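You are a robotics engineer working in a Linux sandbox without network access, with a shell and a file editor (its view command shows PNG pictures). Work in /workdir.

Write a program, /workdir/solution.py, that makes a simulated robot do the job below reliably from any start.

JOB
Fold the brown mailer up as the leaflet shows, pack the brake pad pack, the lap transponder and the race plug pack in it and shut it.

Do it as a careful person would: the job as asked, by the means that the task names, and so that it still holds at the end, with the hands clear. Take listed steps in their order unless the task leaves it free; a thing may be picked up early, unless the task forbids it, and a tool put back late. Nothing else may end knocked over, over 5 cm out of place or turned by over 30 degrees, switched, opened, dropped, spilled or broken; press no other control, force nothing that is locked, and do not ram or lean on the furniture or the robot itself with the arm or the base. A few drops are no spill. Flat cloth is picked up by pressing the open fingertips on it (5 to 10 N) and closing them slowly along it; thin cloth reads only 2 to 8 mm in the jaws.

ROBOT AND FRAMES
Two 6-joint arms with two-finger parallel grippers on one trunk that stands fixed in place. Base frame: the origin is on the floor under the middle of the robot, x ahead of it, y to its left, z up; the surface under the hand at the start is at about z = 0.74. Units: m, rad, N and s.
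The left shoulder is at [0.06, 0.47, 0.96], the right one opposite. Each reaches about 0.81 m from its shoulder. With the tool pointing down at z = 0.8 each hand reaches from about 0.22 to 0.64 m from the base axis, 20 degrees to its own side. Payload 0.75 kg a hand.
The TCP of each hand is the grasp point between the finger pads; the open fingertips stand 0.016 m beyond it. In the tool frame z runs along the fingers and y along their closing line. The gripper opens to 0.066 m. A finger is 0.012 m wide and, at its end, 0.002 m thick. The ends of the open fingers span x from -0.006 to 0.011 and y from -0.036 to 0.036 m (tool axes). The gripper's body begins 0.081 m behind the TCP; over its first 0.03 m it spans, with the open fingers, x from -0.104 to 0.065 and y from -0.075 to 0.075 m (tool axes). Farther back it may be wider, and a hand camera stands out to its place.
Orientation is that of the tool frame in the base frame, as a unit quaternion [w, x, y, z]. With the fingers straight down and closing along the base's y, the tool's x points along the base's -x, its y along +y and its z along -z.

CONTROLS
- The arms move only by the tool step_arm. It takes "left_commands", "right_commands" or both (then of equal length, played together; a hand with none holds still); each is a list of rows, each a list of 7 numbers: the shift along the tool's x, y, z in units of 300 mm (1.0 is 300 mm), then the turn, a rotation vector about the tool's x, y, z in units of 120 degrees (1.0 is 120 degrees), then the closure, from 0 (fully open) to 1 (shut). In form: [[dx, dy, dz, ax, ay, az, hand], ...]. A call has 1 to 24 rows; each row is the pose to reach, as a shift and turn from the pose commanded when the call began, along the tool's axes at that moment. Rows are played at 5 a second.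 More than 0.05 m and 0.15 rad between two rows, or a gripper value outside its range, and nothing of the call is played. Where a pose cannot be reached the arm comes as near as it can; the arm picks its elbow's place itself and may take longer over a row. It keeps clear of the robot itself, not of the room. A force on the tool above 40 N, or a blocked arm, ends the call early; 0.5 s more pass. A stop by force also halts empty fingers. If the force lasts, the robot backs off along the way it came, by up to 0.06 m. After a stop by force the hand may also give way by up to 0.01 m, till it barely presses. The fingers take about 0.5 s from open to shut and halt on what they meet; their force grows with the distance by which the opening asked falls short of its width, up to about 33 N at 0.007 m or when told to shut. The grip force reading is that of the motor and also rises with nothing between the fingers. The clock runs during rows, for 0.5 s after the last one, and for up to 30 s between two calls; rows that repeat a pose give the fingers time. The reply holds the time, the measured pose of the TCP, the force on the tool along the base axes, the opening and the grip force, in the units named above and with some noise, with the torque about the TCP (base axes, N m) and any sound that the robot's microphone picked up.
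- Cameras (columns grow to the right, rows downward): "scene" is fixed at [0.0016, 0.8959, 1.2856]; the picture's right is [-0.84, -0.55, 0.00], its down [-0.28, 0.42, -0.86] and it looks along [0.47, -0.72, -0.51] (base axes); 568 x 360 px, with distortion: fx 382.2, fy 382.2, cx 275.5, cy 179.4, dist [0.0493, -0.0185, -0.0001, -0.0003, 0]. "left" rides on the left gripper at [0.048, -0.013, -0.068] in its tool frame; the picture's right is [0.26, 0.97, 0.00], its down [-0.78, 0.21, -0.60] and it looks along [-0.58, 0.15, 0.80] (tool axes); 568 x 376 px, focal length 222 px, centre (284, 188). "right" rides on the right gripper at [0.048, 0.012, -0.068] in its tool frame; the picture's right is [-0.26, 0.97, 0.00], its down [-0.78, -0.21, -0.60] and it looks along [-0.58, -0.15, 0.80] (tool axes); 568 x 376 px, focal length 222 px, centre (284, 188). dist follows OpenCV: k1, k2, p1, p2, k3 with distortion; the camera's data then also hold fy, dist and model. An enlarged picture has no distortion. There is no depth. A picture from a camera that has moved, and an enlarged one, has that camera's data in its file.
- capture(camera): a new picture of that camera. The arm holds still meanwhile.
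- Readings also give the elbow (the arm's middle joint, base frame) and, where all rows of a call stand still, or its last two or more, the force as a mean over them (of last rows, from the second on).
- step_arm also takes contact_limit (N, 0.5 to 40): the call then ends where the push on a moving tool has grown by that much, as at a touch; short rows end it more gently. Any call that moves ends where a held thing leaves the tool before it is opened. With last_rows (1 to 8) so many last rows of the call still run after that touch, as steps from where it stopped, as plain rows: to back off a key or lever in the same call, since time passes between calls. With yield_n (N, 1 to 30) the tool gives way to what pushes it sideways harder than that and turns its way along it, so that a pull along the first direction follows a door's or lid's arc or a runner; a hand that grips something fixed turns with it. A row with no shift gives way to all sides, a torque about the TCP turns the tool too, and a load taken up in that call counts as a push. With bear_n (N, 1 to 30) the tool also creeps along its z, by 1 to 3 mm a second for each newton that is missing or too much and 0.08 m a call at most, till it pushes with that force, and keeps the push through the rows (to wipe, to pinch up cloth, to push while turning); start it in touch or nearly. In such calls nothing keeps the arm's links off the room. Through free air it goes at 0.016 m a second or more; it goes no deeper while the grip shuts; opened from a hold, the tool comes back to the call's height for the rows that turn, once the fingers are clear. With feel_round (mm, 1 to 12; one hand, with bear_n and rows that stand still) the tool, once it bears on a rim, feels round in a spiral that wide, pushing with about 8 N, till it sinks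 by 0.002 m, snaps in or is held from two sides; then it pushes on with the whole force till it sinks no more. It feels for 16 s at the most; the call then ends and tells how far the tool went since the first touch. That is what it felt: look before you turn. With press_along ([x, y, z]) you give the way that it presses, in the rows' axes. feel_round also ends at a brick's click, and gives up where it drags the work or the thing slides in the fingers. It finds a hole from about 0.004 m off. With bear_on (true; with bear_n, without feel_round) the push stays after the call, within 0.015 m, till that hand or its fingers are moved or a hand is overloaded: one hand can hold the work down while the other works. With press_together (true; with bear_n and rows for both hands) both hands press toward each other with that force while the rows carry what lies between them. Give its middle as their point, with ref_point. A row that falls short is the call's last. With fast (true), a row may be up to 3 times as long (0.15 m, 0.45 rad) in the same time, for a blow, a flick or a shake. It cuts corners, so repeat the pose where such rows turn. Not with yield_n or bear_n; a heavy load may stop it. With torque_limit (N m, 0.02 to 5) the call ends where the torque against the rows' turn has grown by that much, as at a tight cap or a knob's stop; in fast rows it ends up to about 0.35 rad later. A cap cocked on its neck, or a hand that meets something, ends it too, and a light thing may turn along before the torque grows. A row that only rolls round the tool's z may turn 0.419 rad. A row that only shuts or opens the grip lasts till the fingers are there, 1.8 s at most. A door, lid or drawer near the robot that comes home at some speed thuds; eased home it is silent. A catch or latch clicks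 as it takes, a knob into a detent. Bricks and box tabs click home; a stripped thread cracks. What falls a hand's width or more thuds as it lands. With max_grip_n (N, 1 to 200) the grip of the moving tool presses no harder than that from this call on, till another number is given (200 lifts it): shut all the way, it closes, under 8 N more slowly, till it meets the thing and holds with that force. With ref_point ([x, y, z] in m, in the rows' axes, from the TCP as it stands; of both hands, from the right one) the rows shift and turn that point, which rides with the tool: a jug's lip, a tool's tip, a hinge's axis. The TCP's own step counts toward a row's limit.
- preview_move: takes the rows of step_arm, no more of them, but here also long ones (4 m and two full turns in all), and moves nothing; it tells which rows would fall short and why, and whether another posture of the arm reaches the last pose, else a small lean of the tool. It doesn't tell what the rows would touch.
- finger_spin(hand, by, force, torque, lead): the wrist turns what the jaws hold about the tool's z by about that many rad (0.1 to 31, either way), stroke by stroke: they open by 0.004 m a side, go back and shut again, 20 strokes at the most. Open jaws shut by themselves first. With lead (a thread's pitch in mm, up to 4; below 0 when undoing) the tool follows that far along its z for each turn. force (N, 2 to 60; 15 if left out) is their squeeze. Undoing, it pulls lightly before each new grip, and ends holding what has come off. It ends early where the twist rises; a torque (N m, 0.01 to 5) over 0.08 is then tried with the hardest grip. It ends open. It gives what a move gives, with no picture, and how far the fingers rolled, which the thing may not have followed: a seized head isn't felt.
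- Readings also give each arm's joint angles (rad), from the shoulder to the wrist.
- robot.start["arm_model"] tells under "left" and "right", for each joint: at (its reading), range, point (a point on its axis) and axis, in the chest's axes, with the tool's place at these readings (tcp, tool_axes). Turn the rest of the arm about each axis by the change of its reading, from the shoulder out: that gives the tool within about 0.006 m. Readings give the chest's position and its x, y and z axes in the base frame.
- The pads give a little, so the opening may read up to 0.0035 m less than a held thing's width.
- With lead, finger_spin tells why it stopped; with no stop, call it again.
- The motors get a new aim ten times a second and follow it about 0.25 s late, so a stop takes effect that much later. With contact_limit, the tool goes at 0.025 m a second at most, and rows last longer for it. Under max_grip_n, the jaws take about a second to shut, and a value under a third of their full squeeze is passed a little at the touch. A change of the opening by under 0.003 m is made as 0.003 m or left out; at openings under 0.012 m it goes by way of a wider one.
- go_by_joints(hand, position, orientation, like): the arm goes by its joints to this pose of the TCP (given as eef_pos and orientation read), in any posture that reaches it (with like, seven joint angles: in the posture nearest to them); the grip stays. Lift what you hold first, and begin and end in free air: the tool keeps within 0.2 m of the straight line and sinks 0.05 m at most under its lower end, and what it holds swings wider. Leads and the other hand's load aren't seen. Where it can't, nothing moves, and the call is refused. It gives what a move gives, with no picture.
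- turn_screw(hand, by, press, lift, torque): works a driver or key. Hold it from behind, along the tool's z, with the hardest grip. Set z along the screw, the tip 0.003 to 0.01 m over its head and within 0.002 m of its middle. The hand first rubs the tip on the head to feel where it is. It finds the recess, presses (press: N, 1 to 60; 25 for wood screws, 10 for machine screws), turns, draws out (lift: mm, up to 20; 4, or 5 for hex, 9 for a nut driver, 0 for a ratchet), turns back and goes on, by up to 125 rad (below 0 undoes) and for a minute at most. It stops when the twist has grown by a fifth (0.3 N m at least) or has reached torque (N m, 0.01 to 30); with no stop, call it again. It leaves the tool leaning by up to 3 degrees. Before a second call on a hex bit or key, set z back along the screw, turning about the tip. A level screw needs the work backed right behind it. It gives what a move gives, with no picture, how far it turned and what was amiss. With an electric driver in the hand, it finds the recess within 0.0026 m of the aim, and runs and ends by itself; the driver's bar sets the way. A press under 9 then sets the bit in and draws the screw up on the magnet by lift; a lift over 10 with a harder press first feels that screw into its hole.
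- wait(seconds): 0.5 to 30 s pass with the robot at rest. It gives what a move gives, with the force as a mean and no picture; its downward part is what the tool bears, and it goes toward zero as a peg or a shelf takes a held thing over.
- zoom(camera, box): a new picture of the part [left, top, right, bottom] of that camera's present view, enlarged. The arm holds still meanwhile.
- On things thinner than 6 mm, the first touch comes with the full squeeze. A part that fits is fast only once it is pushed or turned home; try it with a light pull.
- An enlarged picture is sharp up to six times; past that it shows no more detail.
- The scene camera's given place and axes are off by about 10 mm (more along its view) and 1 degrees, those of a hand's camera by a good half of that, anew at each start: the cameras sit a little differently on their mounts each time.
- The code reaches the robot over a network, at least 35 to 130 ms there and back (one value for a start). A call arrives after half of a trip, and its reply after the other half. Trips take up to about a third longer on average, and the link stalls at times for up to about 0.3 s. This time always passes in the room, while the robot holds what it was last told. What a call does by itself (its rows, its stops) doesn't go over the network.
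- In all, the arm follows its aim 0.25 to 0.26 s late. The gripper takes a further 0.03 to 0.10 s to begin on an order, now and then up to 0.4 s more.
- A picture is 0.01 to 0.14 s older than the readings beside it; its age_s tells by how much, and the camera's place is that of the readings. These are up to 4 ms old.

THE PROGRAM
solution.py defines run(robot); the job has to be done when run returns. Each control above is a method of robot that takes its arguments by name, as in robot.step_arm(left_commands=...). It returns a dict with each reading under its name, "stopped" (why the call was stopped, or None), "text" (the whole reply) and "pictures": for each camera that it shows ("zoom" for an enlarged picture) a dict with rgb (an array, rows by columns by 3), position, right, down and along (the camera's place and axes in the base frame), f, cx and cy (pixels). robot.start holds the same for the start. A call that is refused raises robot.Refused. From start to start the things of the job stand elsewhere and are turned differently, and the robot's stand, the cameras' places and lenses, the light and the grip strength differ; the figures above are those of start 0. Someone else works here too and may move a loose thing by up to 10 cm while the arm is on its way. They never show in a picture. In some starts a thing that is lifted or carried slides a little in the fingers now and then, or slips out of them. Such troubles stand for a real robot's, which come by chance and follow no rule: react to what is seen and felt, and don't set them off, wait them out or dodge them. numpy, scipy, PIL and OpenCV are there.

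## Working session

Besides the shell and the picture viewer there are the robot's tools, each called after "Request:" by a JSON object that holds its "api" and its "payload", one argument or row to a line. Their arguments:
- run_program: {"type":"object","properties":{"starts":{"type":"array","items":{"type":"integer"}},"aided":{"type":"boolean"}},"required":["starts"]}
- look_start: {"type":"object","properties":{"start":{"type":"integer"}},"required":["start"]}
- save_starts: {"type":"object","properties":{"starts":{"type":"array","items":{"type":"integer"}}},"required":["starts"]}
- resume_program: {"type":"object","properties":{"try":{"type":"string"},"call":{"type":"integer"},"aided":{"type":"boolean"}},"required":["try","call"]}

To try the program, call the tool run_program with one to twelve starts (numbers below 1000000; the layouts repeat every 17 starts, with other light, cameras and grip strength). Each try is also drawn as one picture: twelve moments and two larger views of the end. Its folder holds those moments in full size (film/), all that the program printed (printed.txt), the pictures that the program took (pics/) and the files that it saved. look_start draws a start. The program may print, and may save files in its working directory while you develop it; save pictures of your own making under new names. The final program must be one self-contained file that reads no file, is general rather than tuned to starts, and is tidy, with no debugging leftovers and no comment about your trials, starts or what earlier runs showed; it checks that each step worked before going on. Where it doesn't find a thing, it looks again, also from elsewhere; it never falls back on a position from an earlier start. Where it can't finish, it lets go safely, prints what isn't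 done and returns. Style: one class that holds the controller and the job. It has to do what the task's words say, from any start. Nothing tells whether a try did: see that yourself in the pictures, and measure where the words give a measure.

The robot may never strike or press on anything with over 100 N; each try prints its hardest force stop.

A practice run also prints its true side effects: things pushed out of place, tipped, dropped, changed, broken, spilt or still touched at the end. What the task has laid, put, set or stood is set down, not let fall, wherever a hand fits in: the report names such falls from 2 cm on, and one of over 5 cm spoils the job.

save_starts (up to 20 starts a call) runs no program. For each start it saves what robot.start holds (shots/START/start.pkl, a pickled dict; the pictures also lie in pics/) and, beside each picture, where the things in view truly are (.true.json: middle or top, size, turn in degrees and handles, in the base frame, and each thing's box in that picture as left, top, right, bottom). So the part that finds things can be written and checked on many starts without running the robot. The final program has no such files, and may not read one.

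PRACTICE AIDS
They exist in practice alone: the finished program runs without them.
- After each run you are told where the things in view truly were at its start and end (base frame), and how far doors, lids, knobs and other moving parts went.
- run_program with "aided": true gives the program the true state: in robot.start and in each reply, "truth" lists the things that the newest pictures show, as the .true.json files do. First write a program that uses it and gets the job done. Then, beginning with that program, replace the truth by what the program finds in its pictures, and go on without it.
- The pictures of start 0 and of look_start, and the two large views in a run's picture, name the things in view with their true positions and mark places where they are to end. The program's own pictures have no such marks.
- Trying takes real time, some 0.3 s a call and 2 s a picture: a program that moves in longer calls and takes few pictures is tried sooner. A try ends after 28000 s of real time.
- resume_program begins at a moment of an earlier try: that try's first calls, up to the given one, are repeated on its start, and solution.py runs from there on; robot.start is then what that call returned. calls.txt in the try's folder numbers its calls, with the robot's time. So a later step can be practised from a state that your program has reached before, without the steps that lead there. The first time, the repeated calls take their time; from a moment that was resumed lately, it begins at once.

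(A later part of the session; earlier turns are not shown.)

```bash
cd /workdir; cp -r dev /tmp/dev_ctx9; cat dev/p0_head.py dev/p1_arm.py
```

```text
"""Folds a roll-end mailer from its flat blank, packs three things in it and shuts it.

Lengths are in metres and angles in degrees unless a name says otherwise. Places on the mailer are
given in millimetres in its own frame: u along the floor panel to the right, v towards the lid and
w up from the table.
"""
import re
from contextlib import suppress
from functools import cache, partial
from itertools import product

import cv2
import numpy as np
from scipy.ndimage import map_coordinates
from scipy.optimize import minimize
from scipy.spatial.transform import Rotation

HANDS = ("left", "right")
SIDE = {"left": -1, "right": 1}
OTHER = {"left": "right", "right": "left"}
TABLE = 0.74
UP = np.array([0.0, 0, 1])
HOLD = 25.0
PARK = (195, -45, 170), (22, 8, 12)
ASIDE = (235, -10, 130)
LOADING = (290, -30, 100)
BENCH = np.array([0.375, 0.0, -np.pi / 2])
PLATFORM = 0.185, 0.845
CELL = 0.004
GRID = np.stack(np.meshgrid(np.arange(0.1, 0.96, CELL), np.arange(-0.72, 0.72, CELL), [TABLE], indexing="ij"), -1)[:, :, 0]
TABLE_TINT = np.array([0.755, 1, 1.02])

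# The part of the table that the blank and the hands sweep while folding, and where the blank can be pressed to slide it.
WORK_AREA = np.array([(a * u, v) for a in (-1, 1) for u, v in ((140, -125), (235, -100), (262, -35), (262, 35), (195, 200), (75, 275))]) / 1000
PRESS_POINTS = np.array([(a * u, v) for a in (-1, 1) for u, v in ((185, 0), (185, -28), (185, 28), (118, 0), (110, -80), (50, -88),
                                                                  (110, 80), (104, 175), (45, 245), (40, 0))]) / 1000

# Poses to look from, for the left hand: place, azimuth, tilt and roll.
WIDE_LOOKS = ((0.31, 0.36, 0.96, 0, 0, 0), (0.41, 0.35, 0.95, 5, 24, 0), (0.45, 0.14, 0.93, 25, 25, 0),
              (0.37, 0.17, 0.85, 90, 30, 0), (0.3, 0.12, 0.92, 50, 5, 0))
CLOSE_LOOKS = ((0.3, 0.12, 0.92, 50, 5, 0), (0.29, 0.12, 0.84, 20, 20, 0), (0.37, 0.12, 0.85, 90, 35, 90),
               (0.37, 0.17, 0.83, 90, 30, 0), (0.47, 0.15, 0.86, 100, 20, 0), (0.37, 0.15, 0.88, 60, 10, 70))
SEARCH_LOOKS = ((0.42, 0.33, 12), (0.3, 0.4, 0), (0.52, 0.3, 12), (0.5, 0.5, 12))

# How the ears are pushed: their side of the floor, the fingertip's heights and the tool's slants along the way.
EAR_PUSH = {"front": (-1, (16, 14, 12), ((48, -10, -22), (32, 4, -53), (28, -13, -78))),
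            "back": (1, (23, 15, 12), ((52, -14, 235), (45, 1, 265), (44, 20, 288)))}

# The things to pack: length, width and height.
BRAKE, TRANSPONDER, PLUG = "brake pad pack", "lap transponder", "race plug pack"
THINGS = {BRAKE: (0.075, 0.05, 0.017), TRANSPONDER: (0.058, 0.042, 0.018), PLUG: (0.085, 0.024, 0.022)}
# Where along the floor each thing goes, and how far the fingers slant towards the side wall to get it there.
LAYOUT = {BRAKE: (-41, -15), TRANSPONDER: (45, 15), PLUG: (4, 0)}

# The arm: shoulder places, links, joint ranges and how the soft joints behave.
SHOULDER = {"left": np.array([0.06, 0.47, 0.9599]), "right": np.array([0.06, -0.47, 0.9599])}
JOINT_SIGN = {"left": np.array([-1.0, 1, 1, -1, 1, -1]), "right": np.ones(6)}
UPPER_ARM, FOREARM, HAND = np.array([0.0595, 0, 0.3]), 0.3, 0.1997
JOINT_LOW = np.array([-3.02, -1.78, 0.1, -3.0, -1.78, -3.3])
JOINT_HIGH = np.array([3.02, 1.19, 3.07, 3.0, 2.16, 3.3])
ROLL_STOP = 3.02
ELBOW_UP = np.array([0, 0.3, 1.5, 0, 1.2, 0])
STIFFNESS = np.array([77.0, 300, 340, 65, 150, 20])
DEAD_BAND = np.array([0.0022, 0.0117, 0.0068, 0.0015, 0.004, 0.0015])
SAG = np.array([0, 0.0026, 0.0026, 0.01, 0.008, 0])
TIP = np.array([0.003, 0, 0.016])
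FULL_OPEN = 0.066
BODY = np.array([(x, y, z) for xs, half, zs in (((-24, 26), 75, (-81, -108)), ((-104,), 23, (-81, -125)),
                                                ((65,), 26, (-65, -90)), ((-20, 22), 65, (-60,)))
                 for x in xs for y in (-half, half) for z in zs]) / 1000 - TIP

# The hand cameras on their mounts, in the tool frame.
MOUNT = {
    "left": (np.array([0.04717, -0.01239, -0.06812]),
             np.array([[0.2564, -0.7755, -0.577], [0.9666, 0.2055, 0.1532], [0, -0.597, 0.8022]])),
    "right": (np.array([0.04877, 0.01252, -0.06889]),
              np.array([[-0.2564, -0.7755, -0.577], [0.9666, -0.2055, -0.1532], [0, -0.597, 0.8022]])),
}

# The right half of the blank: for each panel its parent, hinge point, hinge axis and outline.
CARD = 2.8
PANELS = {
    "floor": (None, (0, 0), (1, 0), [(-88.3, -54.1), (88.3, -54.1), (88.3, 54.1), (-88.3, 54.1)]),
    "front": ("floor", (0, -54.1), (-1, 0),
              [(-85, -112.8), (-10.6, -112.8), (-9.2, -107.4), (-5.3, -103.5), (0, -102.1), (5.3, -103.5),
               (9.2, -107.4), (10.6, -112.8), (85, -112.8), (85, -54.1), (-85, -54.1)]),
    "back": ("floor", (0, 54.1), (1, 0), [(-85, 54.1), (85, 54.1), (85, 113), (-85, 113)]),
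    "lid": ("back", (0, 113), (1, 0), [(-77.3, 113), (77.3, 113), (77.3, 217.3), (-77.3, 217.3)]),
    "tuck": ("lid", (0, 217.3), (1, 0),
             [(72.4, 217.3), (72.4, 250.5), (70.9, 258.2), (66.5, 264.7), (60, 269.1), (52.4, 270.6), (-52.4, 270.6),
              (-60, 269.1), (-66.5, 264.7), (-70.9, 258.2), (-72.4, 250.5), (-72.4, 217.3)]),
}
SIDE_PANELS = {
    "front ear": ("front", 85, [(85, -110.8), (109.5, -109.2), (134.5, -95), (134.5, -60.4), (131.4, -57.2), (85, -57.2)]),
    "back ear": ("back", 85, [(85, 57.2), (131.4, 57.2), (134.5, 60.4), (134.5, 95), (109.5, 109.2), (85, 110.8)]),
    "outer": ("floor", 88.3, [(88.3, -55.4), (147.4, -55.4), (147.4, 55.4), (88.3, 55.4)]),
    "top": ("outer", 147.4, [(147.4, -51.1), (154, -51.1), (154, 51.1), (147.4, 51.1)]),
    "inner": ("top", 154, [(154, -51.1), (210.5, -48.3), (210.5, 48.3), (154, 51.1)]),
    "wing": ("lid", 77.3, [(77.3, 115), (82, 115.7), (92.9, 120.1), (103, 127.6), (115.2, 141.3), (126.9, 159.6),
                           (126.9, 193.6), (77.3, 211)]),
}
for _side, _word in ((-1, "left "), (1, "right ")):
    for _name, (_parent, _u, _outline) in SIDE_PANELS.items():
        PANELS[_word + _name] = (_word + _parent if _parent in SIDE_PANELS else _parent, (_side * _u, 0), (0, -_side),
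                                 [(_side * u, v) for u, v in _outline][::_side])
SLOTS = [[(a * u, b * v) for u, v in ((79.2, 17), (79.2, 39.5), (83.8, 39.5), (83.8, 17))][::a * b]
         for a in (-1, 1) for b in (-1, 1)]


def rx(a):
    c, s = np.cos(a), np.sin(a)
    return np.array([[1.0, 0, 0], [0, c, -s], [0, s, c]])


def ry(a):
    c, s = np.cos(a), np.sin(a)
    return np.array([[c, 0, s], [0, 1.0, 0], [-s, 0, c]])


def rz(a):
    c, s = np.cos(a), np.sin(a)
    return np.array([[c, -s, 0], [s, c, 0], [0, 0, 1.0]])


def turn(vector):
    return cv2.Rodrigues(np.array(vector, float))[0]


def turn_vector(matrix):
    return Rotation.from_matrix(matrix).as_rotvec()


def unit(vector):
    vector = np.asarray(vector, float)
    return vector / np.linalg.norm(vector, axis=-1, keepdims=True)


def wrap(angle):
    return (angle + np.pi) % (2 * np.pi) - np.pi


def lean(towards, tilt, roll=0.0):
    """Tool axes with the fingers tilted from straight down towards an azimuth, then rolled."""
    return rz(np.radians(towards)) @ ry(np.radians(180 - tilt)) @ rz(np.radians(roll))


def chain(hand, q):
    """The TCP, the tool axes and each joint's point and axis at these joint angles."""
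    r0 = rz(q[0])
    r1 = r0 @ ry(q[1])
    r2 = r1 @ ry(q[2])
    r3 = r2 @ rz(q[3])
    r4 = r3 @ ry(q[4])
    axes = r4 @ rz(q[5])
    elbow = SHOULDER[hand] + r1 @ UPPER_ARM
    wrist = elbow + r2[:, 2] * FOREARM
    points = np.array([SHOULDER[hand], SHOULDER[hand], elbow, wrist, wrist, wrist])
    hinges = np.array([r0[:, 2], r0[:, 1], r0[:, 1], r2[:, 2], r3[:, 1], r4[:, 2]])
    return wrist + axes[:, 2] * HAND, axes, points, hinges


def weight_torque(hand, q):
    """The torque of the arm's own weight on each joint."""
    tcp, _, points, hinges = chain(hand, q)
    middles = [(points[1] + points[2]) / 2, (points[2] + points[3]) / 2, 0.55 * points[3] + 0.45 * tcp]
    torque = np.zeros(6)
    for middle, weight, joints in zip(middles, (7.8, 5.9, 7.8), (2, 3, 6)):
        arm = middle - points[:joints]
        torque[:joints] += weight * (arm[:, 0] * hinges[:joints, 1] - arm[:, 1] * hinges[:joints, 0])
    return torque


def solve_joints(hand, tcp, axes, near):
    """The joint angles nearest to `near` that reach this pose, or None."""
    w = tcp - axes[:, 2] * HAND - SHOULDER[hand]
    reach, upper = np.hypot(w[0], w[1]), np.linalg.norm(UPPER_ARM)
    crank = np.arctan2(UPPER_ARM[0], UPPER_ARM[2])
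    cosine = (reach ** 2 + w[2] ** 2 - upper ** 2 - FOREARM ** 2) / (2 * upper * FOREARM)
    if abs(cosine) > 0.995:
        return None
    bend = np.arccos(cosine)
    q0, q2 = np.arctan2(w[1], w[0]), bend + crank
    q1 = np.arctan2(reach, w[2]) - np.arctan2(FOREARM * np.sin(bend), upper + FOREARM * np.cos(bend)) - crank
    m = (rz(q0) @ ry(q1 + q2)).T @ axes
    q3, q4, q5 = np.arctan2(m[1, 2], m[0, 2]), np.arccos(np.clip(m[2, 2], -1, 1)), np.arctan2(m[2, 1], -m[2, 0])
    both = [near + wrap(np.array(q) - near) for q in ((q0, q1, q2, q3, q4, q5), (q0, q1, q2, q3 + np.pi, -q4, q5 + np.pi))]
    return min(both, key=lambda q: np.abs(q - near).sum())


def panel_frames(angles, base="floor"):
    """For each panel the shift and turn from its place on the flat blank to its folded place, with `base` lying flat."""
    frames = {"floor": (np.zeros(3), np.eye(3))}
    for name, (parent, point, axis, _) in PANELS.items():
        if parent:
            shift, axes = frames[parent]
            hinge, fold = np.array([*point, CARD / 2]), turn(np.array([*axis, 0]) * np.radians(angles[name]))
            frames[name] = (shift + axes @ (hinge - fold @ hinge), axes @ fold)
    origin, back = frames[base]
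    return {name: ((shift - origin) @ back, back.T @ axes) for name, (shift, axes) in frames.items()}


@cache
def blank_map():
    """The number of the panel at each half millimetre of the flat blank; -1 beside it."""
    labels = np.full((1200, 1200), -1, np.int32)
    for number, panel in enumerate(PANELS.values()):
        cv2.fillPoly(labels, [np.int32(np.array(panel[3])[:, ::-1] * 2 + 600)], number)
    return labels


def panel_at(points):
    cells = np.clip(points[..., :2] * 2000 + 600, 0, 1199).astype(int)
    return blank_map()[cells[..., 0], cells[..., 1]]


@cache
def panel_rims(step):
    """Points round each panel and slot of the flat blank, the directions outwards there and the panels' numbers."""
    rows = []
    for number, outline in [*enumerate(panel[3] for panel in PANELS.values()), *((0, slot) for slot in SLOTS)]:
        for a, b in zip(np.array(outline, float), np.roll(outline, -1, 0)):
            count, out = int(np.linalg.norm(b - a) / step + 0.3), unit([b[1] - a[1], a[0] - b[0]])
            rows += [(*(a + (b - a) * (k + 0.5) / count), CARD, *out, 0, number) for k in range(count)]
    rows = np.array([row for row in rows if not (abs(row[0]) > 210 and 15 < abs(row[1]) < 41)])
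    return rows[:, :3] / 1000, rows[:, 3:6], rows[:, 6].astype(int)


def blank_edges(step=5.0):
    """Points along the cut edges of the flat blank's upper face and the directions out of the card there."""
    points, out, _ = panel_rims(step)
    slot = (np.abs(points[:, 0]) < 0.085) & (np.abs(points[:, 1]) < 0.04)
    cut = slot | (panel_at(points + 0.0025 * out) < 0)
    return points[cut], out[cut]


@cache
def card_edges():
    """The rims of both faces of each panel: points, directions outwards, panels, and creases (0 at a cut edge)."""
    points, out, owner = (np.concatenate([part, part]) for part in panel_rims(6.0))
    points[len(points) // 2:, 2] = 0
    beyond = panel_at(points + 0.001 * out)
    crease = np.maximum(owner, beyond) * (beyond >= 0) * (beyond != owner)
    return points + out * ((crease > 0) * (CARD / 2000 - points[:, 2]))[:, None], out, owner, crease


def project(view, points):
    """Pixel places and depths of points in a picture."""
    d = (points - view["at"]) @ view["axes"]
    depth = d[..., 2]
    x, y = d[..., 0] / np.maximum(depth, 1e-3), d[..., 1] / np.maximum(depth, 1e-3)
    if "dist" in view:
        k1, k2, p1, p2, k3 = view["dist"][:5]
        r2 = np.minimum(x * x + y * y, 1.5)
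        gain = 1 + r2 * (k1 + r2 * (k2 + r2 * k3))
        x, y = x * gain + 2 * p1 * x * y + p2 * (r2 + 2 * x * x), y * gain + p1 * (r2 + 2 * y * y) + 2 * p2 * x * y
    return np.stack([view["cx"] + view["f"] * x, view["cy"] + view.get("fy", view["f"]) * y], -1), depth


def paint(mask, view, points):
    """Marks the hull of those points that lie before the camera."""
    pixels, depth = project(view, points)
    if (depth > 0.002).any():
        cv2.fillConvexPoly(mask, cv2.convexHull(np.int32(np.clip(pixels[depth > 0.002], -20000, 20000))), 1)


def sample(image, pixels):
    """Interpolated values of an image; NaN outside it."""
    where = [pixels[..., 1] - 0.5, pixels[..., 0] - 0.5]
    if image.ndim == 2:
        return map_coordinates(image, where, order=1, cval=np.nan)
    return np.stack([map_coordinates(image[..., k], where, order=1, cval=np.nan) for k in range(image.shape[2])], -1)


def unproject(view, pixel, height):
    """The point at this height that a pixel shows, without regard to distortion."""
    ray = view["axes"] @ [(pixel[0] - view["cx"]) / view["f"], (pixel[1] - view["cy"]) / view["f"], 1]
    return view["at"] + ray * (height - view["at"][2]) / min(ray[2], -1e-3)


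def covered(row_sums, pixels):
    """The sum of an image within the hull of some pixels, from its running row sums, and that hull's area."""
    hull = cv2.convexHull(pixels.astype(np.float32))[:, 0].astype(float)
    sides = np.roll(hull, -1, 0) - hull
    rim = hull[:, None] + sides[:, None] * (np.arange(30)[:, None] + 0.5) / 30
    sums = map_coordinates(row_sums, [rim[..., 1] + 0.5, rim[..., 0]], order=1, mode="nearest")
    return sums.mean(1) @ sides[:, 1], rim[..., 0].mean(1) @ sides[:, 1]


def placed(place, points):
    """Points given in a frame that lies at (x, y, yaw) on the table, as x and y of the base frame."""
    return place[:2] + np.asarray(points)[..., :2] @ rz(place[2])[:2, :2].T


def room(distances, points):
    """A distance map's values at points of the table."""
    return map_coordinates(distances, ((np.reshape(points, (-1, 2)) - GRID[0, 0, :2]) / CELL).T, order=1)


def corners(name, place):
    """The eight corners of a thing that lies at (x, y, yaw) on the table."""
    box = np.array([(a, b, c) for a in (-0.5, 0.5) for b in (-0.5, 0.5) for c in (0, 1)]) * THINGS[name]
    return np.c_[placed(place, box), TABLE + box[:, 2]]


def overlap(area, name, place):
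    """How far a thing reaches into a convex area of the table."""
    return max(cv2.pointPolygonTest(area, (x, y), True) for x, y, _ in corners(name, place))


class Stuck(Exception):
    """A step did not work and cannot be made good."""


class Slipped(Exception):
    """A carried thing has left the fingers."""


class Packer:
    def __init__(self, robot):
        self.robot = robot
        self.reading = robot.start
        self.closure = {h: 0.0 for h in HANDS}
        self.error = {h: np.zeros(18) for h in HANDS}
        self.scene_error = np.zeros(6)
        arm = np.r_[0.006, 0.008, 0.008, 0.02, 0.035, 0.035, [0.004] * 3, [0.006] * 3, [0.008] * 3, 0.001, 0.001, 0.003]
        self.belief = np.zeros(45), np.diag(np.r_[1, 1, 1, arm, arm, [0.012] * 3, [0.015] * 3] ** -2.0)
        self.servo = {h: np.r_[DEAD_BAND, SAG] for h in HANDS}
        self.bearing = {h: None for h in HANDS}
        self.servo_log = {h: [] for h in HANDS}
        self.aim = {h: self.likely_aim(h) for h in HANDS}
        self.goal = {h: self.tip(h) for h in HANDS}
        self.push = {h: None for h in HANDS}
        self.adrift = set()
        self.carried = None
        self.place = np.zeros(3)
        self.angles = {name: 0.0 for name in PANELS}
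        self.base = "floor"
        self.locked = set()
        self.overview = None
        self.things = {}
        self.balance = {}
        self.sounds = []
        self.table_rim = self.table_room = self.leaflet_room = None

    # ---------------------------------------------------------------- the arms

    def joints(self, hand):
        """The joint angles as read, sharpened with the finer reading of the TCP."""
        q = np.array(self.reading[hand + "_joint angles"])[[0, 1, 3, 4, 5, 6]] * JOINT_SIGN[hand]
        tcp, _, points, hinges = chain(hand, q)
        jacobian = np.cross(hinges, tcp - points).T
        miss = np.array(self.reading[hand + "_eef_pos"]) - tcp
        return q + jacobian.T @ np.linalg.solve(jacobian @ jacobian.T + 0.02 * np.eye(3), miss)

    def true_tool(self, hand, q, error=None, torque=None):
        """Where the TCP and the tool axes really are when the joints read q."""
        e = self.error[hand] if error is None else error
        bent = q + e[:6]
        bent[[1, 2, 4]] += e[15:18] * (weight_torque(hand, q) if torque is None else torque)[[1, 2, 4]]
        tcp, axes = chain(hand, bent)[:2]
        return tcp + e[6:9], axes

    def tip(self, hand):
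        """The place between the fingertips and the tool axes, as they really are."""
        tcp, axes = self.true_tool(hand, self.joints(hand))
        return tcp + axes @ TIP, axes

    def likely_aim(self, hand):
        """The pose that must be commanded for the sagging arm to stand where it does."""
        q = self.joints(hand)
        return chain(hand, q - self.servo[hand][6:] * weight_torque(hand, q))[:2]

    def joints_for(self, hand, tip, axes, near):
        """The joint readings that put the fingertips at this pose, or None where they cannot."""
        e = self.error[hand]
        q = solve_joints(hand, tip - axes @ TIP - e[6:9], axes, near + e[:6])
        if q is None:
            return None
        q = q - e[:6]
        q[[1, 2, 4]] -= e[15:18] * weight_torque(hand, q)[[1, 2, 4]]
        if np.any((q < JOINT_LOW) | (q > JOINT_HIGH)):
            return None
        return np.r_[q[:5], np.clip(q[5], -ROLL_STOP, ROLL_STOP)]

    def line(self, hand, tip=None, axes=None, gap=None, speed=0.14, push=None, start=None):
        """Rows (tip, axes, closure, push) along a straight line from the last goal or from `start`."""
        p0, r0, c0 = start[:3] if start else (*self.goal[hand], self.closure[hand])
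        tip, axes = p0 if tip is None else np.asarray(tip, float), r0 if axes is None else axes
        closure = c0 if gap is None else float(np.clip(1 - gap / FULL_OPEN, 0, 1))
        swing = turn_vector(r0.T @ axes)
        count = int(np.ceil(max(np.linalg.norm(tip - p0) / (speed * 0.2), np.linalg.norm(swing) / 0.11, 1)))
        return [(p0 + (tip - p0) * s, r0 @ turn(swing * s), closure, push) for s in np.arange(1, count + 1) / count]

    def route(self, hand, stops):
        """Rows through several stops, each a dict of the arguments of `line`."""
        rows = []
        for stop in stops:
            rows += self.line(hand, start=rows[-1] if rows else None, **stop)
        return rows

    def commands(self, hand, rows):
        """The poses to command so that the soft joints follow these rows in spite of friction and sag."""
        band, sag = self.servo[hand][:6], self.servo[hand][6:]
        q, out = self.joints(hand), []
        rest, lead = self.bearing[hand] or (q, np.zeros(6))
        for tip, axes, closure, push in rows:
            q = self.joints_for(hand, tip, axes, q)
            if q is None:
                raise Stuck("the %s arm cannot reach %s" % (hand, np.round(tip, 3)))
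            moving = np.abs(q - rest) > 0.0006
            lead = np.where(moving, np.sign(q - rest), lead)
            rest = np.where(moving, q, rest)
            torque = weight_torque(hand, q)
            aim = q + lead * band - sag * torque
            if push is not None:
                tcp, _, points, hinges = chain(hand, q)
                aim += np.cross(hinges, tcp + axes @ TIP - points) @ push / STIFFNESS
            out.append((*chain(hand, aim)[:2], closure, q, lead, torque))
        self.bearing[hand] = None if rows[-1][3] is None else (rest, lead)
        return out

    def play(self, free=False, squeeze=None, **paths):
        """Runs the rows of one hand or both. With `free` nothing is touched, and the servo model learns."""
        count = max(len(rows) for rows in paths.values())
        paths = {h: rows + rows[-1:] * (count - len(rows)) for h, rows in paths.items()}
        for _ in range(4):
            plans = {h: self.commands(h, rows) for h, rows in paths.items()}
            steps, origins = self.steps(plans)
            for h, rows in paths.items():
                self.goal[h], self.closure[h], self.push[h] = rows[-1][:2], *rows[-1][2:]
            size = int(np.ceil(len(steps) / np.ceil(len(steps) / 24)))
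            for first in range(0, len(steps), size):
                halt = self.send(steps[first:first + size], squeeze)
                if halt:
                    break
            else:
                for h in plans:
                    if free and h not in self.adrift:
                        self.learn_servo(h, plans[h])
                self.mind_load()
                return
            paths = self.after_halt({h: rows[origins[max(first + halt - 3, 0)]:] for h, rows in paths.items()})
        raise Stuck("a move was stopped again and again")

    def steps(self, plans):
        """Planned poses cut into steps that are short enough for the robot, and the row that each step belongs to."""
        steps, origins, before = [], [], {h: self.aim[h] for h in plans}
        for k, poses in enumerate(zip(*plans.values())):
            now = dict(zip(plans, poses))
            swings = {h: turn_vector(before[h][1].T @ now[h][1]) for h in plans}
            parts = int(np.ceil(max(max(np.linalg.norm(now[h][0] - before[h][0]) / 0.046,
                                        np.linalg.norm(swings[h]) / 0.14, 1) for h in plans)))
            steps += [{h: (before[h][0] + (now[h][0] - before[h][0]) * s, before[h][1] @ turn(swings[h] * s), now[h][2])
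                       for h in plans} for s in np.arange(1, parts + 1) / parts]
            origins += [k] * parts
            before = now
        return steps, origins

    def send(self, steps, squeeze=None):
        """Plays steps in one call; returns the number of the step at which it was stopped, or 0."""
        calls = {} if squeeze is None else {"max_grip_n": float(squeeze)}
        for h in steps[0]:
            tcp, axes = self.aim[h]
            calls[h + "_commands"] = [
                [*map(float, axes.T @ (s[h][0] - tcp) / 0.3), *map(float, turn_vector(axes.T @ s[h][1]) / np.radians(120)),
                 float(s[h][2])] for s in steps]
            self.aim[h] = steps[-1][h][:2]
        self.note(self.robot.step_arm(**calls))
        stopped, short = self.reading["stopped"], "out of reach" in self.reading["text"]
        if not (stopped or short):
            return 0
        self.trouble(self.reading["text"])
        for h in HANDS:
            if h in steps[0] or h + " hand" in (stopped or ""):
                self.aim[h] = self.likely_aim(h)
                self.adrift.add(h)
        if short:
            raise Stuck("an arm fell short of its pose")
        row = re.search(r"row (\d+)", stopped + self.reading["text"])
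        return min(int(row[1]), len(steps)) if row else len(steps)

    def after_halt(self, paths):
        """The rows with which to go on after a stop. A hand that pressed too hard starts again with less force."""
        stopped = self.reading["stopped"] + self.reading["text"]
        lost = "left the tool" in stopped
        self.mind_load()
        count = len(next(iter(paths.values())))
        paths = {h: paths.get(h) or [(*self.goal[h], self.closure[h], self.push[h])] * count for h in HANDS}
        for h in HANDS:
            tip, axes, closure, push = paths[h][0]
            if "(%s hand)" % h in stopped and not lost:
                if push is None or np.linalg.norm(push) < 10:
                    raise Stuck("the %s hand ran into something" % h)
                paths[h] = [(*row[:3], None if row[3] is None else 0.85 * row[3]) for row in paths[h]]
            if h in self.adrift:
                self.jump(h, *self.tip(h))
            paths[h] = [(tip, axes, closure, None if push is None else s * push) for s in (0, 0.25, 0.5, 0.75)] + paths[h]
        return paths

    def note(self, reply):
        self.reading = reply
        self.sounds += str(reply.get("heard", "")).replace(",", " ").split()

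    def wait(self, seconds):
        self.note(self.robot.wait(seconds=seconds))

    def learn_servo(self, hand, plan):
        """Fits each joint's dead band and sag to where free moves have come to rest."""
        q, lead, torque = plan[-1][3:]
        aim = solve_joints(hand, *self.aim[hand], q)
        if aim is None or len(plan) < 3:
            return
        steady = (lead * (q - plan[max(len(plan) - 5, 0)][3]) > 0.012) & (abs(q[4]) > 0.25)
        self.servo_log[hand].append((self.joints(hand) - aim, lead, torque, steady))
        miss, lead, torque, steady = (np.array(column) for column in zip(*self.servo_log[hand]))
        for j, noise in ((0, 0.002), (1, 0.0015), (2, 0.002), (4, 0.0035)):
            rows = np.c_[-lead[:, j], torque[:, j]][steady[:, j]] / noise
            prior = np.diag([1 / (0.25 * DEAD_BAND[j]), 1 / (0.3 * SAG[j] + 1e-9)])
            wanted = np.r_[miss[steady[:, j], j] / noise, prior @ [DEAD_BAND[j], SAG[j]]]
            self.servo[hand][[j, 6 + j]] = np.linalg.lstsq(np.vstack([rows, prior]), wanted, rcond=None)[0]

    def move(self, hand, tip=None, axes=None, gap=None, speed=0.14, push=None, free=False):
        self.play(free=free, **{hand: self.line(hand, tip, axes, gap, speed, push)})

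    def settle(self, hand, within=0.0008, tries=3):
        """Works the fingertips onto their goal in free air."""
        tip, axes = self.goal[hand]
        for _ in range(tries):
            if np.linalg.norm(self.tip(hand)[0] - tip) < within:
                break
            self.play(**{hand: [(tip, axes, self.closure[hand], None)] * 2})

    def grip(self, hand, gap, squeeze=None, rows=3):
        closure = float(np.clip(1 - gap / FULL_OPEN, 0, 1))
        self.closure[hand] = closure
        self.send([{hand: (*self.aim[hand], closure)}] * rows, squeeze)

    def jump(self, hand, tip, axes, near=None):
        """Goes to a pose by the joints, after which the commanded pose is known exactly."""
        q = self.joints_for(hand, np.asarray(tip, float), axes, self.joints(hand) if near is None else near)
        if q is None:
            raise Stuck("the %s arm cannot reach %s" % (hand, np.round(tip, 3)))
        tcp, aimed = chain(hand, q - self.servo[hand][6:] * weight_torque(hand, q))[:2]
        x, y, z, w = map(float, Rotation.from_matrix(aimed).as_quat())
        self.note(self.robot.go_by_joints(hand=hand, position=list(map(float, tcp)), orientation=[w, x, y, z],
                                          like=list(map(float, np.insert(q * JOINT_SIGN[hand], 2, 0)))))
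        self.aim[hand], self.goal[hand], self.bearing[hand] = (tcp, aimed), (np.asarray(tip, float), axes), None
        self.push[hand] = None
        self.adrift.discard(hand)
        if self.reading["stopped"]:
            self.trouble(self.reading["text"])
            self.aim[hand], self.goal[hand] = self.likely_aim(hand), self.tip(hand)
            self.adrift.add(hand)
        self.mind_load()
        if self.reading["stopped"] and "left the tool" not in self.reading["text"]:
            raise Stuck("the %s hand ran into something" % hand)

    def mind_load(self):
        if self.carried and ("left the tool" in self.reading["text"] or not self.holds(*self.carried)):
            raise Slipped()
```

```bash
cd /workdir; cat dev/p2_see.py dev/p3_a_observe.py
```

```text
    # ---------------------------------------------------------------- the cameras

    def view_of(self, camera, picture):
        """A picture with all that is needed to place its camera."""
        view = {k: picture[k] for k in ("f", "fy", "cx", "cy", "dist") if k in picture}
        axes = Rotation.from_matrix(np.c_[picture["right"], picture["down"], picture["along"]]).as_matrix()
        image = cv2.GaussianBlur(picture["rgb"].astype(np.float32), (0, 0), 0.6)
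        if camera not in self.balance:
            table = self.colours(image)[1]
            tint = np.median(image[table], 0) if table.sum() > 2000 else TABLE_TINT
            self.balance[camera] = np.float32(TABLE_TINT / tint * tint[1])
        view.update(camera=camera, given=(np.array(picture["position"]), axes), image=image * self.balance[camera])
        if camera in HANDS:
            tool = axes @ Rotation.from_matrix(MOUNT[camera][1]).as_matrix().T
            read = view["given"][0] - tool @ MOUNT[camera][0], tool
            q = solve_joints(camera, *read, self.joints(camera))
            view.update(q=q, torque=weight_torque(camera, q), read=read, gap=self.reading[camera + "_gripper_width"])
        return self.posed(view)

    def posed(self, view, error=None):
        """Sets the camera's corrected place and axes in a view."""
        camera, (at, axes) = view["camera"], view["given"]
        if camera == "scene":
            e = self.scene_error if error is None else error
            view.update(at=at + e[:3], axes=turn(e[3:]) @ axes)
            return view
        e = self.error[camera] if error is None else error
        tcp, tool = self.true_tool(camera, view["q"], e, view["torque"])
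        read_tcp, read_tool = view["read"]
        view.update(at=tcp + tool @ (read_tool.T @ (at - read_tcp) + e[9:12]),
                    axes=tool @ turn(e[12:15]) @ read_tool.T @ axes, tool=(tcp, tool))
        return view

    def look(self, camera, box=None):
        if box is None:
            reply = self.robot.capture(camera=camera)
        else:
            reply = self.robot.zoom(camera=camera, box=[int(b) for b in box])
        self.seen = reply; self.replies = self.__dict__.get("replies", [])[-2:] + [reply]
        return self.view_of(camera, reply["pictures"][camera if box is None else "zoom"])

    @staticmethod
    def colours(image):
        """Masks of card colour and of table colour."""
        r, g, b = np.moveaxis(np.nan_to_num(image) + 1.0, -1, 0)
        card = (r > 1.17 * b) & (r > 0.99 * g) & (r < 1.5 * g) & (r < 2.6 * b) & (r > 55)
        table = (g > 1.12 * r) & (b > 1.03 * r) & (b < 1.35 * g) & (g > 35)
        return card, table

    # ---------------------------------------------------------------- the mailer's frame

    def frame(self, place=None):
        x, y, yaw = self.place if place is None else place
        return np.array([x, y, TABLE]), rz(yaw)

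    def at(self, u, v, w):
        """A place on the mailer in the base frame."""
        origin, axes = self.frame()
        return origin + axes @ np.array([u, v, w], float) / 1000

    def local(self, point):
        origin, axes = self.frame()
        return (point - origin) @ axes * 1000

    # ---------------------------------------------------------------- finding the flat blank

    def find_blank(self, views):
        """Matches the blank's shape against the card and table colours seen on the table top."""
        cell = 0.005
        xs, ys = np.arange(-0.2, 1.1, cell), np.arange(-0.8, 0.8, cell)
        grid = np.stack([*np.meshgrid(xs, ys, indexing="ij"), np.full((len(xs), len(ys)), TABLE)], -1)
        evidence = np.zeros(grid.shape[:2], np.float32)
        for view in views:
            pixels, depth = project(view, grid)
            card, table = self.colours(sample(view["image"], pixels))
            evidence += (card * 1.0 - table) * (depth > 0.05)
        evidence = np.clip(evidence, -1, 1)
        best = (-np.inf, None)
        for yaw in np.radians(np.arange(0, 360, 3)):
            shape = np.zeros((125, 125), np.uint8)
            for _, _, _, outline in PANELS.values():
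                corners = np.array(outline) @ rz(yaw)[:2, :2].T / (1000 * cell) + 62
                cv2.fillPoly(shape, [np.round(corners[:, ::-1] * 16).astype(np.int32)], 1, shift=4)
            template = 2.0 * shape - cv2.dilate(shape, np.ones((11, 11), np.uint8))
            score = cv2.matchTemplate(evidence, template.astype(np.float32), cv2.TM_CCORR) / np.abs(template).sum()
            i, j = np.unravel_index(score.argmax(), score.shape)
            if score[i, j] > best[0]:
                best = (score[i, j], np.array([xs[i + 62], ys[j + 62], wrap(yaw)]))
        return best

    def finger_mask(self, view, margin=0.003, hands=None):
        """Where fingers lie in a picture: the camera's own, or those of the hands that took these other pictures."""
        mask = np.zeros(view["image"].shape[:2], np.uint8)
        for hand in hands or [view][:view["camera"] in HANDS]:
            tcp, tool = hand["tool"]
            for side in (-1, 1):
                finger = np.array([(x + np.sign(x) * margin, side * (hand["gap"] / 2 + y + d * margin), z)
                                   for z, xs, ys in ((0.016 + margin, (-0.003, 0.008), (0, 0.002)),
                                                     (-0.035, (-0.02, 0.022), (0.005, 0.026)),
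                                                     (-0.06, (-0.025, 0.028), (0.007, 0.028)))
                                   for x in xs for y, d in zip(ys, (-1, 1))])
                paint(mask, view, tcp + finger @ tool.T)
        return mask > 0

    def scan(self, view, points, normals, reach):
        """Image profiles across model edges: the offsets along them, their pixels and colours, and their directions."""
        pixels, depth = project(view, points)
        along = project(view, points + 1e-4 * normals[1])[0] - pixels
        across = unit(np.c_[along[:, 1], -along[:, 0]] + 1e-12)
        scale = ((project(view, points + 1e-4 * normals[0])[0] - pixels) * across).sum(1) / 1e-4
        across *= np.sign(scale)[:, None]
        width = np.clip(reach * view["f"] / np.maximum(depth, 0.02), 1.5, 45)
        span = np.ceil(np.percentile(width[depth > 0.02], 90) if (depth > 0.02).any() else 2)
        offsets = np.arange(-span - 3, span + 3.1, 0.5)
        profile = sample(view["image"], pixels[:, None] + offsets[None, :, None] * across[:, None])
        return offsets, pixels, profile, across, width, (depth > 0.02) & (np.abs(scale) * depth / view["f"] > 0.2)

    @staticmethod
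    def peaks(strength, offsets, width):
        """The offset of the strongest edge in each profile, to a part of a pixel, and its strength."""
        strength = np.nan_to_num(strength)
        rows = np.arange(len(strength))
        best = np.clip((strength * (np.abs(offsets) <= width[:, None])).argmax(1), 1, len(offsets) - 2)
        a, b, c = strength[rows, best - 1], strength[rows, best], strength[rows, best + 1]
        shift = np.clip(0.5 * (a - c) / np.minimum(a - 2 * b + c, -1e-6), -1, 1)
        return offsets[best] + 0.5 * shift, np.where((b >= a) & (b >= c), b, 0)

    def match_blank(self, view, edges, reach):
        """Finds the flat blank's edges near where the model puts them."""
        origin, axes = self.frame()
        out = edges[1] @ axes.T
        offsets, pixels, profile, across, width, usable = self.scan(
            view, origin + edges[0] @ axes.T, (out, np.cross([0, 0, 1], out)), reach)
        red = profile[..., 0]
        card = self.colours(profile[:, 1:-11])[0] & ~self.colours(profile[:, 9:-3])[0] | \
            self.colours(profile[:, 1:-11])[0] & (red[:, 9:-3] < 0.7 * red[:, 1:-11])
        shift, strength = self.peaks(card * (red[:, 5:-7] - red[:, 7:-5]) / (red[:, 1:-11] + 10), offsets[6:-6], width)
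        found = pixels + across * shift[:, None]
        usable &= (strength > 0.06) & ~(sample(self.finger_mask(view).astype(np.float32), found) != 0)
        return np.flatnonzero(usable), found[usable], across[usable]

    def finger_edges(self, gap):
        """Points on the fingertips' outlines in the tool frame, with the directions along them and out of them."""
        points, along, out = [], [], []
        for side in (-1, 1):
            near, far = np.array([0.008, gap / 2 - 0.0001, 0.016]), np.array([-0.002, gap / 2 - 0.0001, 0.016])
            for a, d, away in ((near + [0.0004, 0.0028, -0.002], [0.0051, 0.0116, -0.026], [1, 0.3, 0.3]),
                               (far + [-0.0007, 0.0002, -0.002], [-0.0099, 0.0028, -0.028], [0, -1, 0]),
                               (near - [0.0015, 0, 0], [-0.007, 0, 0], [0, -1, 0.3])):
                for s in np.linspace(0, 1, 10):
                    points.append((a + s * np.array(d)) * [1, side, 1])
                    along.append(unit(d) * [1, side, 1])
                    out.append(unit(away) * [1, side, 1])
        return np.array(points), np.array(along), np.array(out)

    def match_fingers(self, view, reach):
        tcp, tool = view["tool"]
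        points, along, out = self.finger_edges(view["gap"])
        offsets, pixels, profile, across, width, usable = self.scan(
            view, tcp + points @ tool.T, (out @ tool.T, along @ tool.T), reach)
        light = profile[..., 1]
        dark = light[:, :-12] < 0.62 * light[:, 12:]
        shift, strength = self.peaks(dark * (light[:, 7:-5] - light[:, 5:-7]), offsets[6:-6], width)
        usable &= strength > 6
        return points[usable], (pixels + across * shift[:, None])[usable], across[usable]

    def find_mount(self, view):
        """A first estimate of the hand camera's shift on its mount, from where its open fingers appear."""
        hand = view["camera"]
        light = np.log(view["image"][..., 1] + 12)
        tcp, tool = view["tool"]
        points, along, out = self.finger_edges(view["gap"])
        world = tcp + points @ tool.T
        pixels = project(view, world)[0]
        tangent = project(view, world + 1e-4 * along @ tool.T)[0] - pixels
        across = unit(np.c_[tangent[:, 1], -tangent[:, 0]])
        across *= np.sign(((project(view, world + 1e-4 * out @ tool.T)[0] - pixels) * across).sum(1))[:, None]
        best = np.zeros(3)
        for step, count, width in ((0.0015, 11, 3.0), (0.0005, 4, 1.5)):
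            steps = np.arange(-count, count + 1) * step
            shifts = best + np.stack(np.meshgrid(steps, steps, steps), -1).reshape(-1, 3)
            pixels = project(view, world[None] - (shifts @ tool.T)[:, None])[0]
            width *= view["f"] / 222
            contrast = np.nan_to_num(sample(light, pixels + width * across) - sample(light, pixels - width * across))
            best = shifts[np.clip(contrast, -0.5, 0.7).sum(1).argmax()]
        self.error[hand][9:12] += best

    def calibrate(self, views, finger_views=(), reaches=(0.016, 0.01, 0.006, 0.003, 0.002), keep=False):
        """Fits the blank's place and the errors of the arms and cameras to the edges in the pictures."""
        edges = blank_edges()
        mean, information = self.belief
        part = {"left": slice(3, 21), "right": slice(21, 39), "scene": slice(39, 45)}
        x = np.r_[self.place, self.error["left"], self.error["right"], self.scene_error]
        for reach in reaches:
            matches = [(v, False, self.match_blank(self.posed(v), edges, reach)) for v in views]
            matches += [(v, True, self.match_fingers(self.posed(v), min(reach / 4, 0.002))) for v in finger_views]

            def miss(values, view, fingers, match):
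                self.posed(view, values[part[view["camera"]]])
                origin, axes = view["tool"] if fingers else self.frame(values[:3])
                points = origin + (match[0] if fingers else edges[0][match[0]]) @ axes.T
                return ((project(view, points)[0] - match[1]) * match[2]).sum(1)

            for _ in range(4):
                normal, gradient = information.copy(), information @ (x - mean)
                for view, fingers, match in matches:
                    if len(match[0]) < 8:
                        continue
                    free = np.r_[0:3, part[view["camera"]]]
                    r = miss(x, view, fingers, match)
                    slope = np.array([miss(x + 1e-5 * np.eye(45)[k], view, fingers, match) - r for k in free]).T / 1e-5
                    noise = max(0.5, reach * 250)
                    weight = 1 / (1 + (r / noise) ** 2) / (noise ** 2 * max(len(r) / 25, 1))
                    normal[np.ix_(free, free)] += slope.T @ (slope * weight[:, None])
                    gradient[free] += slope.T @ (r * weight)
                x = x - np.linalg.solve(normal, gradient)
            self.place, self.scene_error = x[:3].copy(), x[39:].copy()
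            self.error = {h: x[part[h]].copy() for h in HANDS}
        if keep:
            information = np.eye(45)
            information[3:, 3:] = normal[3:, 3:] - normal[3:, :3] @ np.linalg.solve(normal[:3, :3], normal[:3, 3:])
            self.belief = x, information
        self.goal = {h: self.tip(h) for h in HANDS}
        return [(len(m[0]), float(np.median(np.abs(miss(x, v, f, m)))) if len(m[0]) else np.inf) for v, f, m in matches]

    # ---------------------------------------------------------------- seeing how far the mailer is folded

    def evidence(self, view, views):
        """Adds maps to a view: where the robot hides the mailer, where card and background are, and edges by direction."""
        hands = [other for other in views if other["camera"] in HANDS]
        hidden = np.uint8(self.finger_mask(view, 0.002, hands))
        for hand in hands:
            if hand["camera"] != view["camera"]:
                tcp, tool = hand["tool"]
                for part in np.split(BODY + TIP, [8, 12, 16]):
                    paint(hidden, view, tcp + np.vstack([part, part * [0.2, 0.5, 0] - 0.11 * UP]) @ tool.T)
                joints = [*chain(hand["camera"], hand["q"])[2][1:4], tcp - 0.13 * tool[:, 2]]
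                for a, b in zip(joints, joints[1:]):
                    paint(hidden, view, np.vstack([p + 0.055 * s * np.eye(3) for p in np.linspace(a, b, 9) for s in (-1, 1)]))
        image, free = view["image"], hidden == 0
        card, table = self.colours(image)
        bright = ~card & (image.min(-1) > 110)
        tone = np.log(image + 20) @ np.float32([[1, 1.5], [0, 0], [0, -1.5]])
        dy, dx = np.gradient(cv2.GaussianBlur(tone, (0, 0), 0.8), axis=(0, 1))
        near = cv2.dilate(np.uint8(card), np.ones((7, 7), np.uint8)) * free
        slopes = np.array([np.linalg.norm(dx * np.cos(a) + dy * np.sin(a), axis=-1) for a in np.float32(np.arange(8) * np.pi / 8)])
        edges = np.clip(slopes / 0.03 - 0.4, 0, 1) * (slopes > 0.88 * slopes.max(0)) * near
        view.update(hidden=~free, tone=tone, card=np.float32(card),
                    region=cv2.resize(np.float32(card * 1.0 - (table | bright)) * free, None, fx=0.5, fy=0.5, interpolation=cv2.INTER_AREA),
                    edges=np.array([cv2.GaussianBlur(cv2.dilate(e, np.ones((4, 4), np.uint8)), (0, 0), 1.5) for e in edges]))

    def state(self):
        return np.r_[self.place, list(self.angles.values())]

    def folded(self, state):
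        """Each panel's origin and axes, and the points and directions of all edges, for a place and crease angles."""
        origin, axes = self.frame(state[:3])
        shifts, turns = map(np.array, zip(*panel_frames(dict(zip(PANELS, state[3:])), self.base).values()))
        shifts, turns = origin + shifts @ axes.T / 1000, axes @ turns
        points, out, owner, _ = card_edges()
        along = out[:, [1, 0, 2]] * [-1, 1, 0]
        return shifts, turns, shifts[owner] + np.einsum("nij,nj->ni", turns[owner], points), np.einsum("nij,nj->ni", turns[owner], along)

    def in_sight(self, view, state, model):
        """The edge points that a camera sees: their numbers, their pixels and the pixel steps of a millimetre along them."""
        shifts, turns, points, along = model
        flat, out, owner, crease = card_edges()
        eyes = np.einsum("kji,kj->ki", turns, view["at"] - shifts)
        ray = eyes[owner] - flat
        face = ray[:, 2] * (flat[:, 2] - CARD / 2000) > 0
        pixels, depth = project(view, points)
        seen = np.flatnonzero(np.where(crease > 0, face & (np.abs(state[3 + crease]) > 30), face | ((ray * out).sum(1) > 0))
                              & (depth > 0.03) & np.all((pixels > 3) & (pixels < np.array(view["card"].shape[::-1]) - 3), 1))
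        seen = seen[~view["hidden"][tuple(pixels[seen, ::-1].astype(int).T)]]
        rays = (points[seen] - view["at"]) @ turns
        share = (CARD / 2000 - eyes[:, 2:]) / (rays[..., 2] + 1e-12)
        panel = np.arange(len(PANELS))[:, None]
        behind = (share > 0) & (share < 1) & (panel != owner[seen]) & (panel_at(eyes[:, None] + share[..., None] * rays) == panel)
        seen = seen[~behind.any(0)]
        return seen, pixels[seen], project(view, points[seen] + 0.001 * along[seen])[0] - pixels[seen]

    def outline(self, view, model):
        """The mailer's silhouette at half the picture's size."""
        flat, _, owner, _ = card_edges()
        pixels, depth = project(view, model[2])
        mask, pixels = np.zeros(view["region"].shape, np.uint8), np.int32(np.clip(pixels, -4000, 4000) * 2 - 2)
        for panel in np.unique(owner[depth > 0.012]):
            cv2.fillConvexPoly(mask, cv2.convexHull(pixels[(owner == panel) & (depth > 0.012)]), 1, shift=2)
        return mask

    def agreement(self, views, state):
        """How well the mailer in this state explains the card colour and the edges in the pictures."""
        model, total = self.folded(state), 0.0
        for view in views:
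            _, pixels, steps = self.in_sight(view, state, model)
            way = np.round(np.arctan2(-steps[:, 0], steps[:, 1]) * 8 / np.pi).astype(int) % 8
            support = view["edges"][(way, *pixels[:, ::-1].astype(int).T)]
            total += 12 * (support - 0.35) @ np.minimum(np.hypot(*steps.T), 2) + (view["region"] * self.outline(view, model)).sum()
        return total

    def refine(self, views, state, expected, spread):
        """Fits the state to the nearest edges; returns it, its uncertainty and the share of the edges that were found."""
        size = len(state)
        prior = np.diag(np.r_[spread, [0.0007] * 3 * len(views)] ** -2.0)
        x, mean = (np.r_[s, np.zeros(3 * len(views))] for s in (state, expected))
        for reach in (0.005, 0.004, 0.003, 0.002, 0.002):
            model = self.folded(x[:size])
            moved = [self.folded(x[:size] + step)[2] for step in 1e-3 * np.diag(spread)]
            normal, gradient, found = prior.copy(), prior @ (x - mean), []
            for k, view in enumerate(views):
                free = np.r_[:size, size + 3 * k:size + 3 * k + 3]
                view = dict(view, at=view["at"] + x[free[-3:]])
                seen, pixels, steps = self.in_sight(view, x, model)
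                across, scale = unit(steps[:, ::-1] * [1, -1] + 1e-12), view["f"] / project(view, model[2][seen])[1]
                offsets = np.arange(-24, 24.1, 0.5)
                line = pixels[:, None] + offsets[:, None] * across[:, None]
                tone = np.mean([sample(view["tone"], line + s * steps[:, None]) for s in (-2, 0, 2)], 0)
                card = sample(view["card"], line)
                strength = np.linalg.norm(tone[:, 8:-4] - tone[:, 4:-8], axis=-1) * (card[:, :-12] + card[:, 12:] > 0.5)
                width = np.clip(reach * scale, 2, 20)
                shift, strength = self.peaks(np.sqrt(strength) * np.exp(-0.3 * (offsets[6:-6] / width[:, None]) ** 2), offsets[6:-6], width)
                points = np.array([m[seen] for m in moved] + [model[2][seen] - 1e-5 * e for e in np.eye(3)])
                slope = ((project(view, points)[0] - pixels) * across).sum(-1).T / np.r_[1e-3 * spread, [1e-5] * 3]
                noise = 0.5 + 0.0005 * scale
                weight = np.clip(strength / 0.2 - 1, 0, 1) / (1 + (2.5 * shift / width) ** 2) / (5 * noise ** 2)
                normal[np.ix_(free, free)] += slope.T @ (slope * weight[:, None])
                gradient[free] -= slope.T @ (shift * weight)
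                found += list(strength > 0.22)
            x = x - np.linalg.solve(normal, gradient)
        return x[:size], np.sqrt(np.diag(np.linalg.inv(normal)))[:size], np.sum(found) / max(len(found), 60)

    def fit_mailer(self, views, creases, far=False):
        """Searches round the expected state, widely in these creases, for the state that the pictures show."""
        expected = self.state()
        wide = [3 + list(PANELS).index(name) for name in creases]
        spread = np.r_[0.02, 0.02, 0.15, [0.2 if name in self.locked else 5 for name in PANELS]]
        spread[wide] = 25
        searches = [(k, step * spread[k], 5) for step in ((1.2, 0.6, 0.3, 0.15) if far else (0.15,)) for k in range(3)]
        searches += [(k, 4, 20) for k in wide] + [(k, 0.08 * spread[k], 3) for k in range(3)] + [(k, 1.5, 3) for k in wide]
        state = expected.copy()
        for k, step, count in searches:
            trials = state + np.outer(np.arange(-count, count + 1) * step, np.eye(len(state))[k])
            state = max((t for t in trials if k < 3 or -40 < t[k] < 170),
                        key=lambda t: self.agreement(views, t) - 40 * abs(t[k] - expected[k]) / spread[k])
        return self.refine(views, state, expected, spread)

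    def observe(self, *creases):
        """Finds where the mailer lies and how its creases stand; the named ones may be far from what is expected."""
        for half in (0.17, 0.3, 0.22):
            pixel, depth = project(self.posed(self.overview), self.at(0, 20, 70))
            size = np.array([1.58, 1]) * half * self.overview["f"] / depth
            box = np.clip([pixel - size, pixel + size], 0, self.overview["image"].shape[1::-1])
            views = [self.look(hand) for hand in HANDS] + [self.look("scene", box.ravel())]
            for view in views:
                self.evidence(view, views)
            state, doubt, found = max((self.fit_mailer(views, creases, far) for far in (False, True)),
                                      key=lambda fit: self.agreement(views, fit[0]))
            self.report(creases, views, state, doubt, found)
            if found > 0.6:
                self.place, self.angles = state[:3], dict(zip(PANELS, state[3:]))
                return views
            creases = [name for name in list(PANELS)[1:] if name not in self.locked]
        raise Stuck("the mailer does not look as it should")
```

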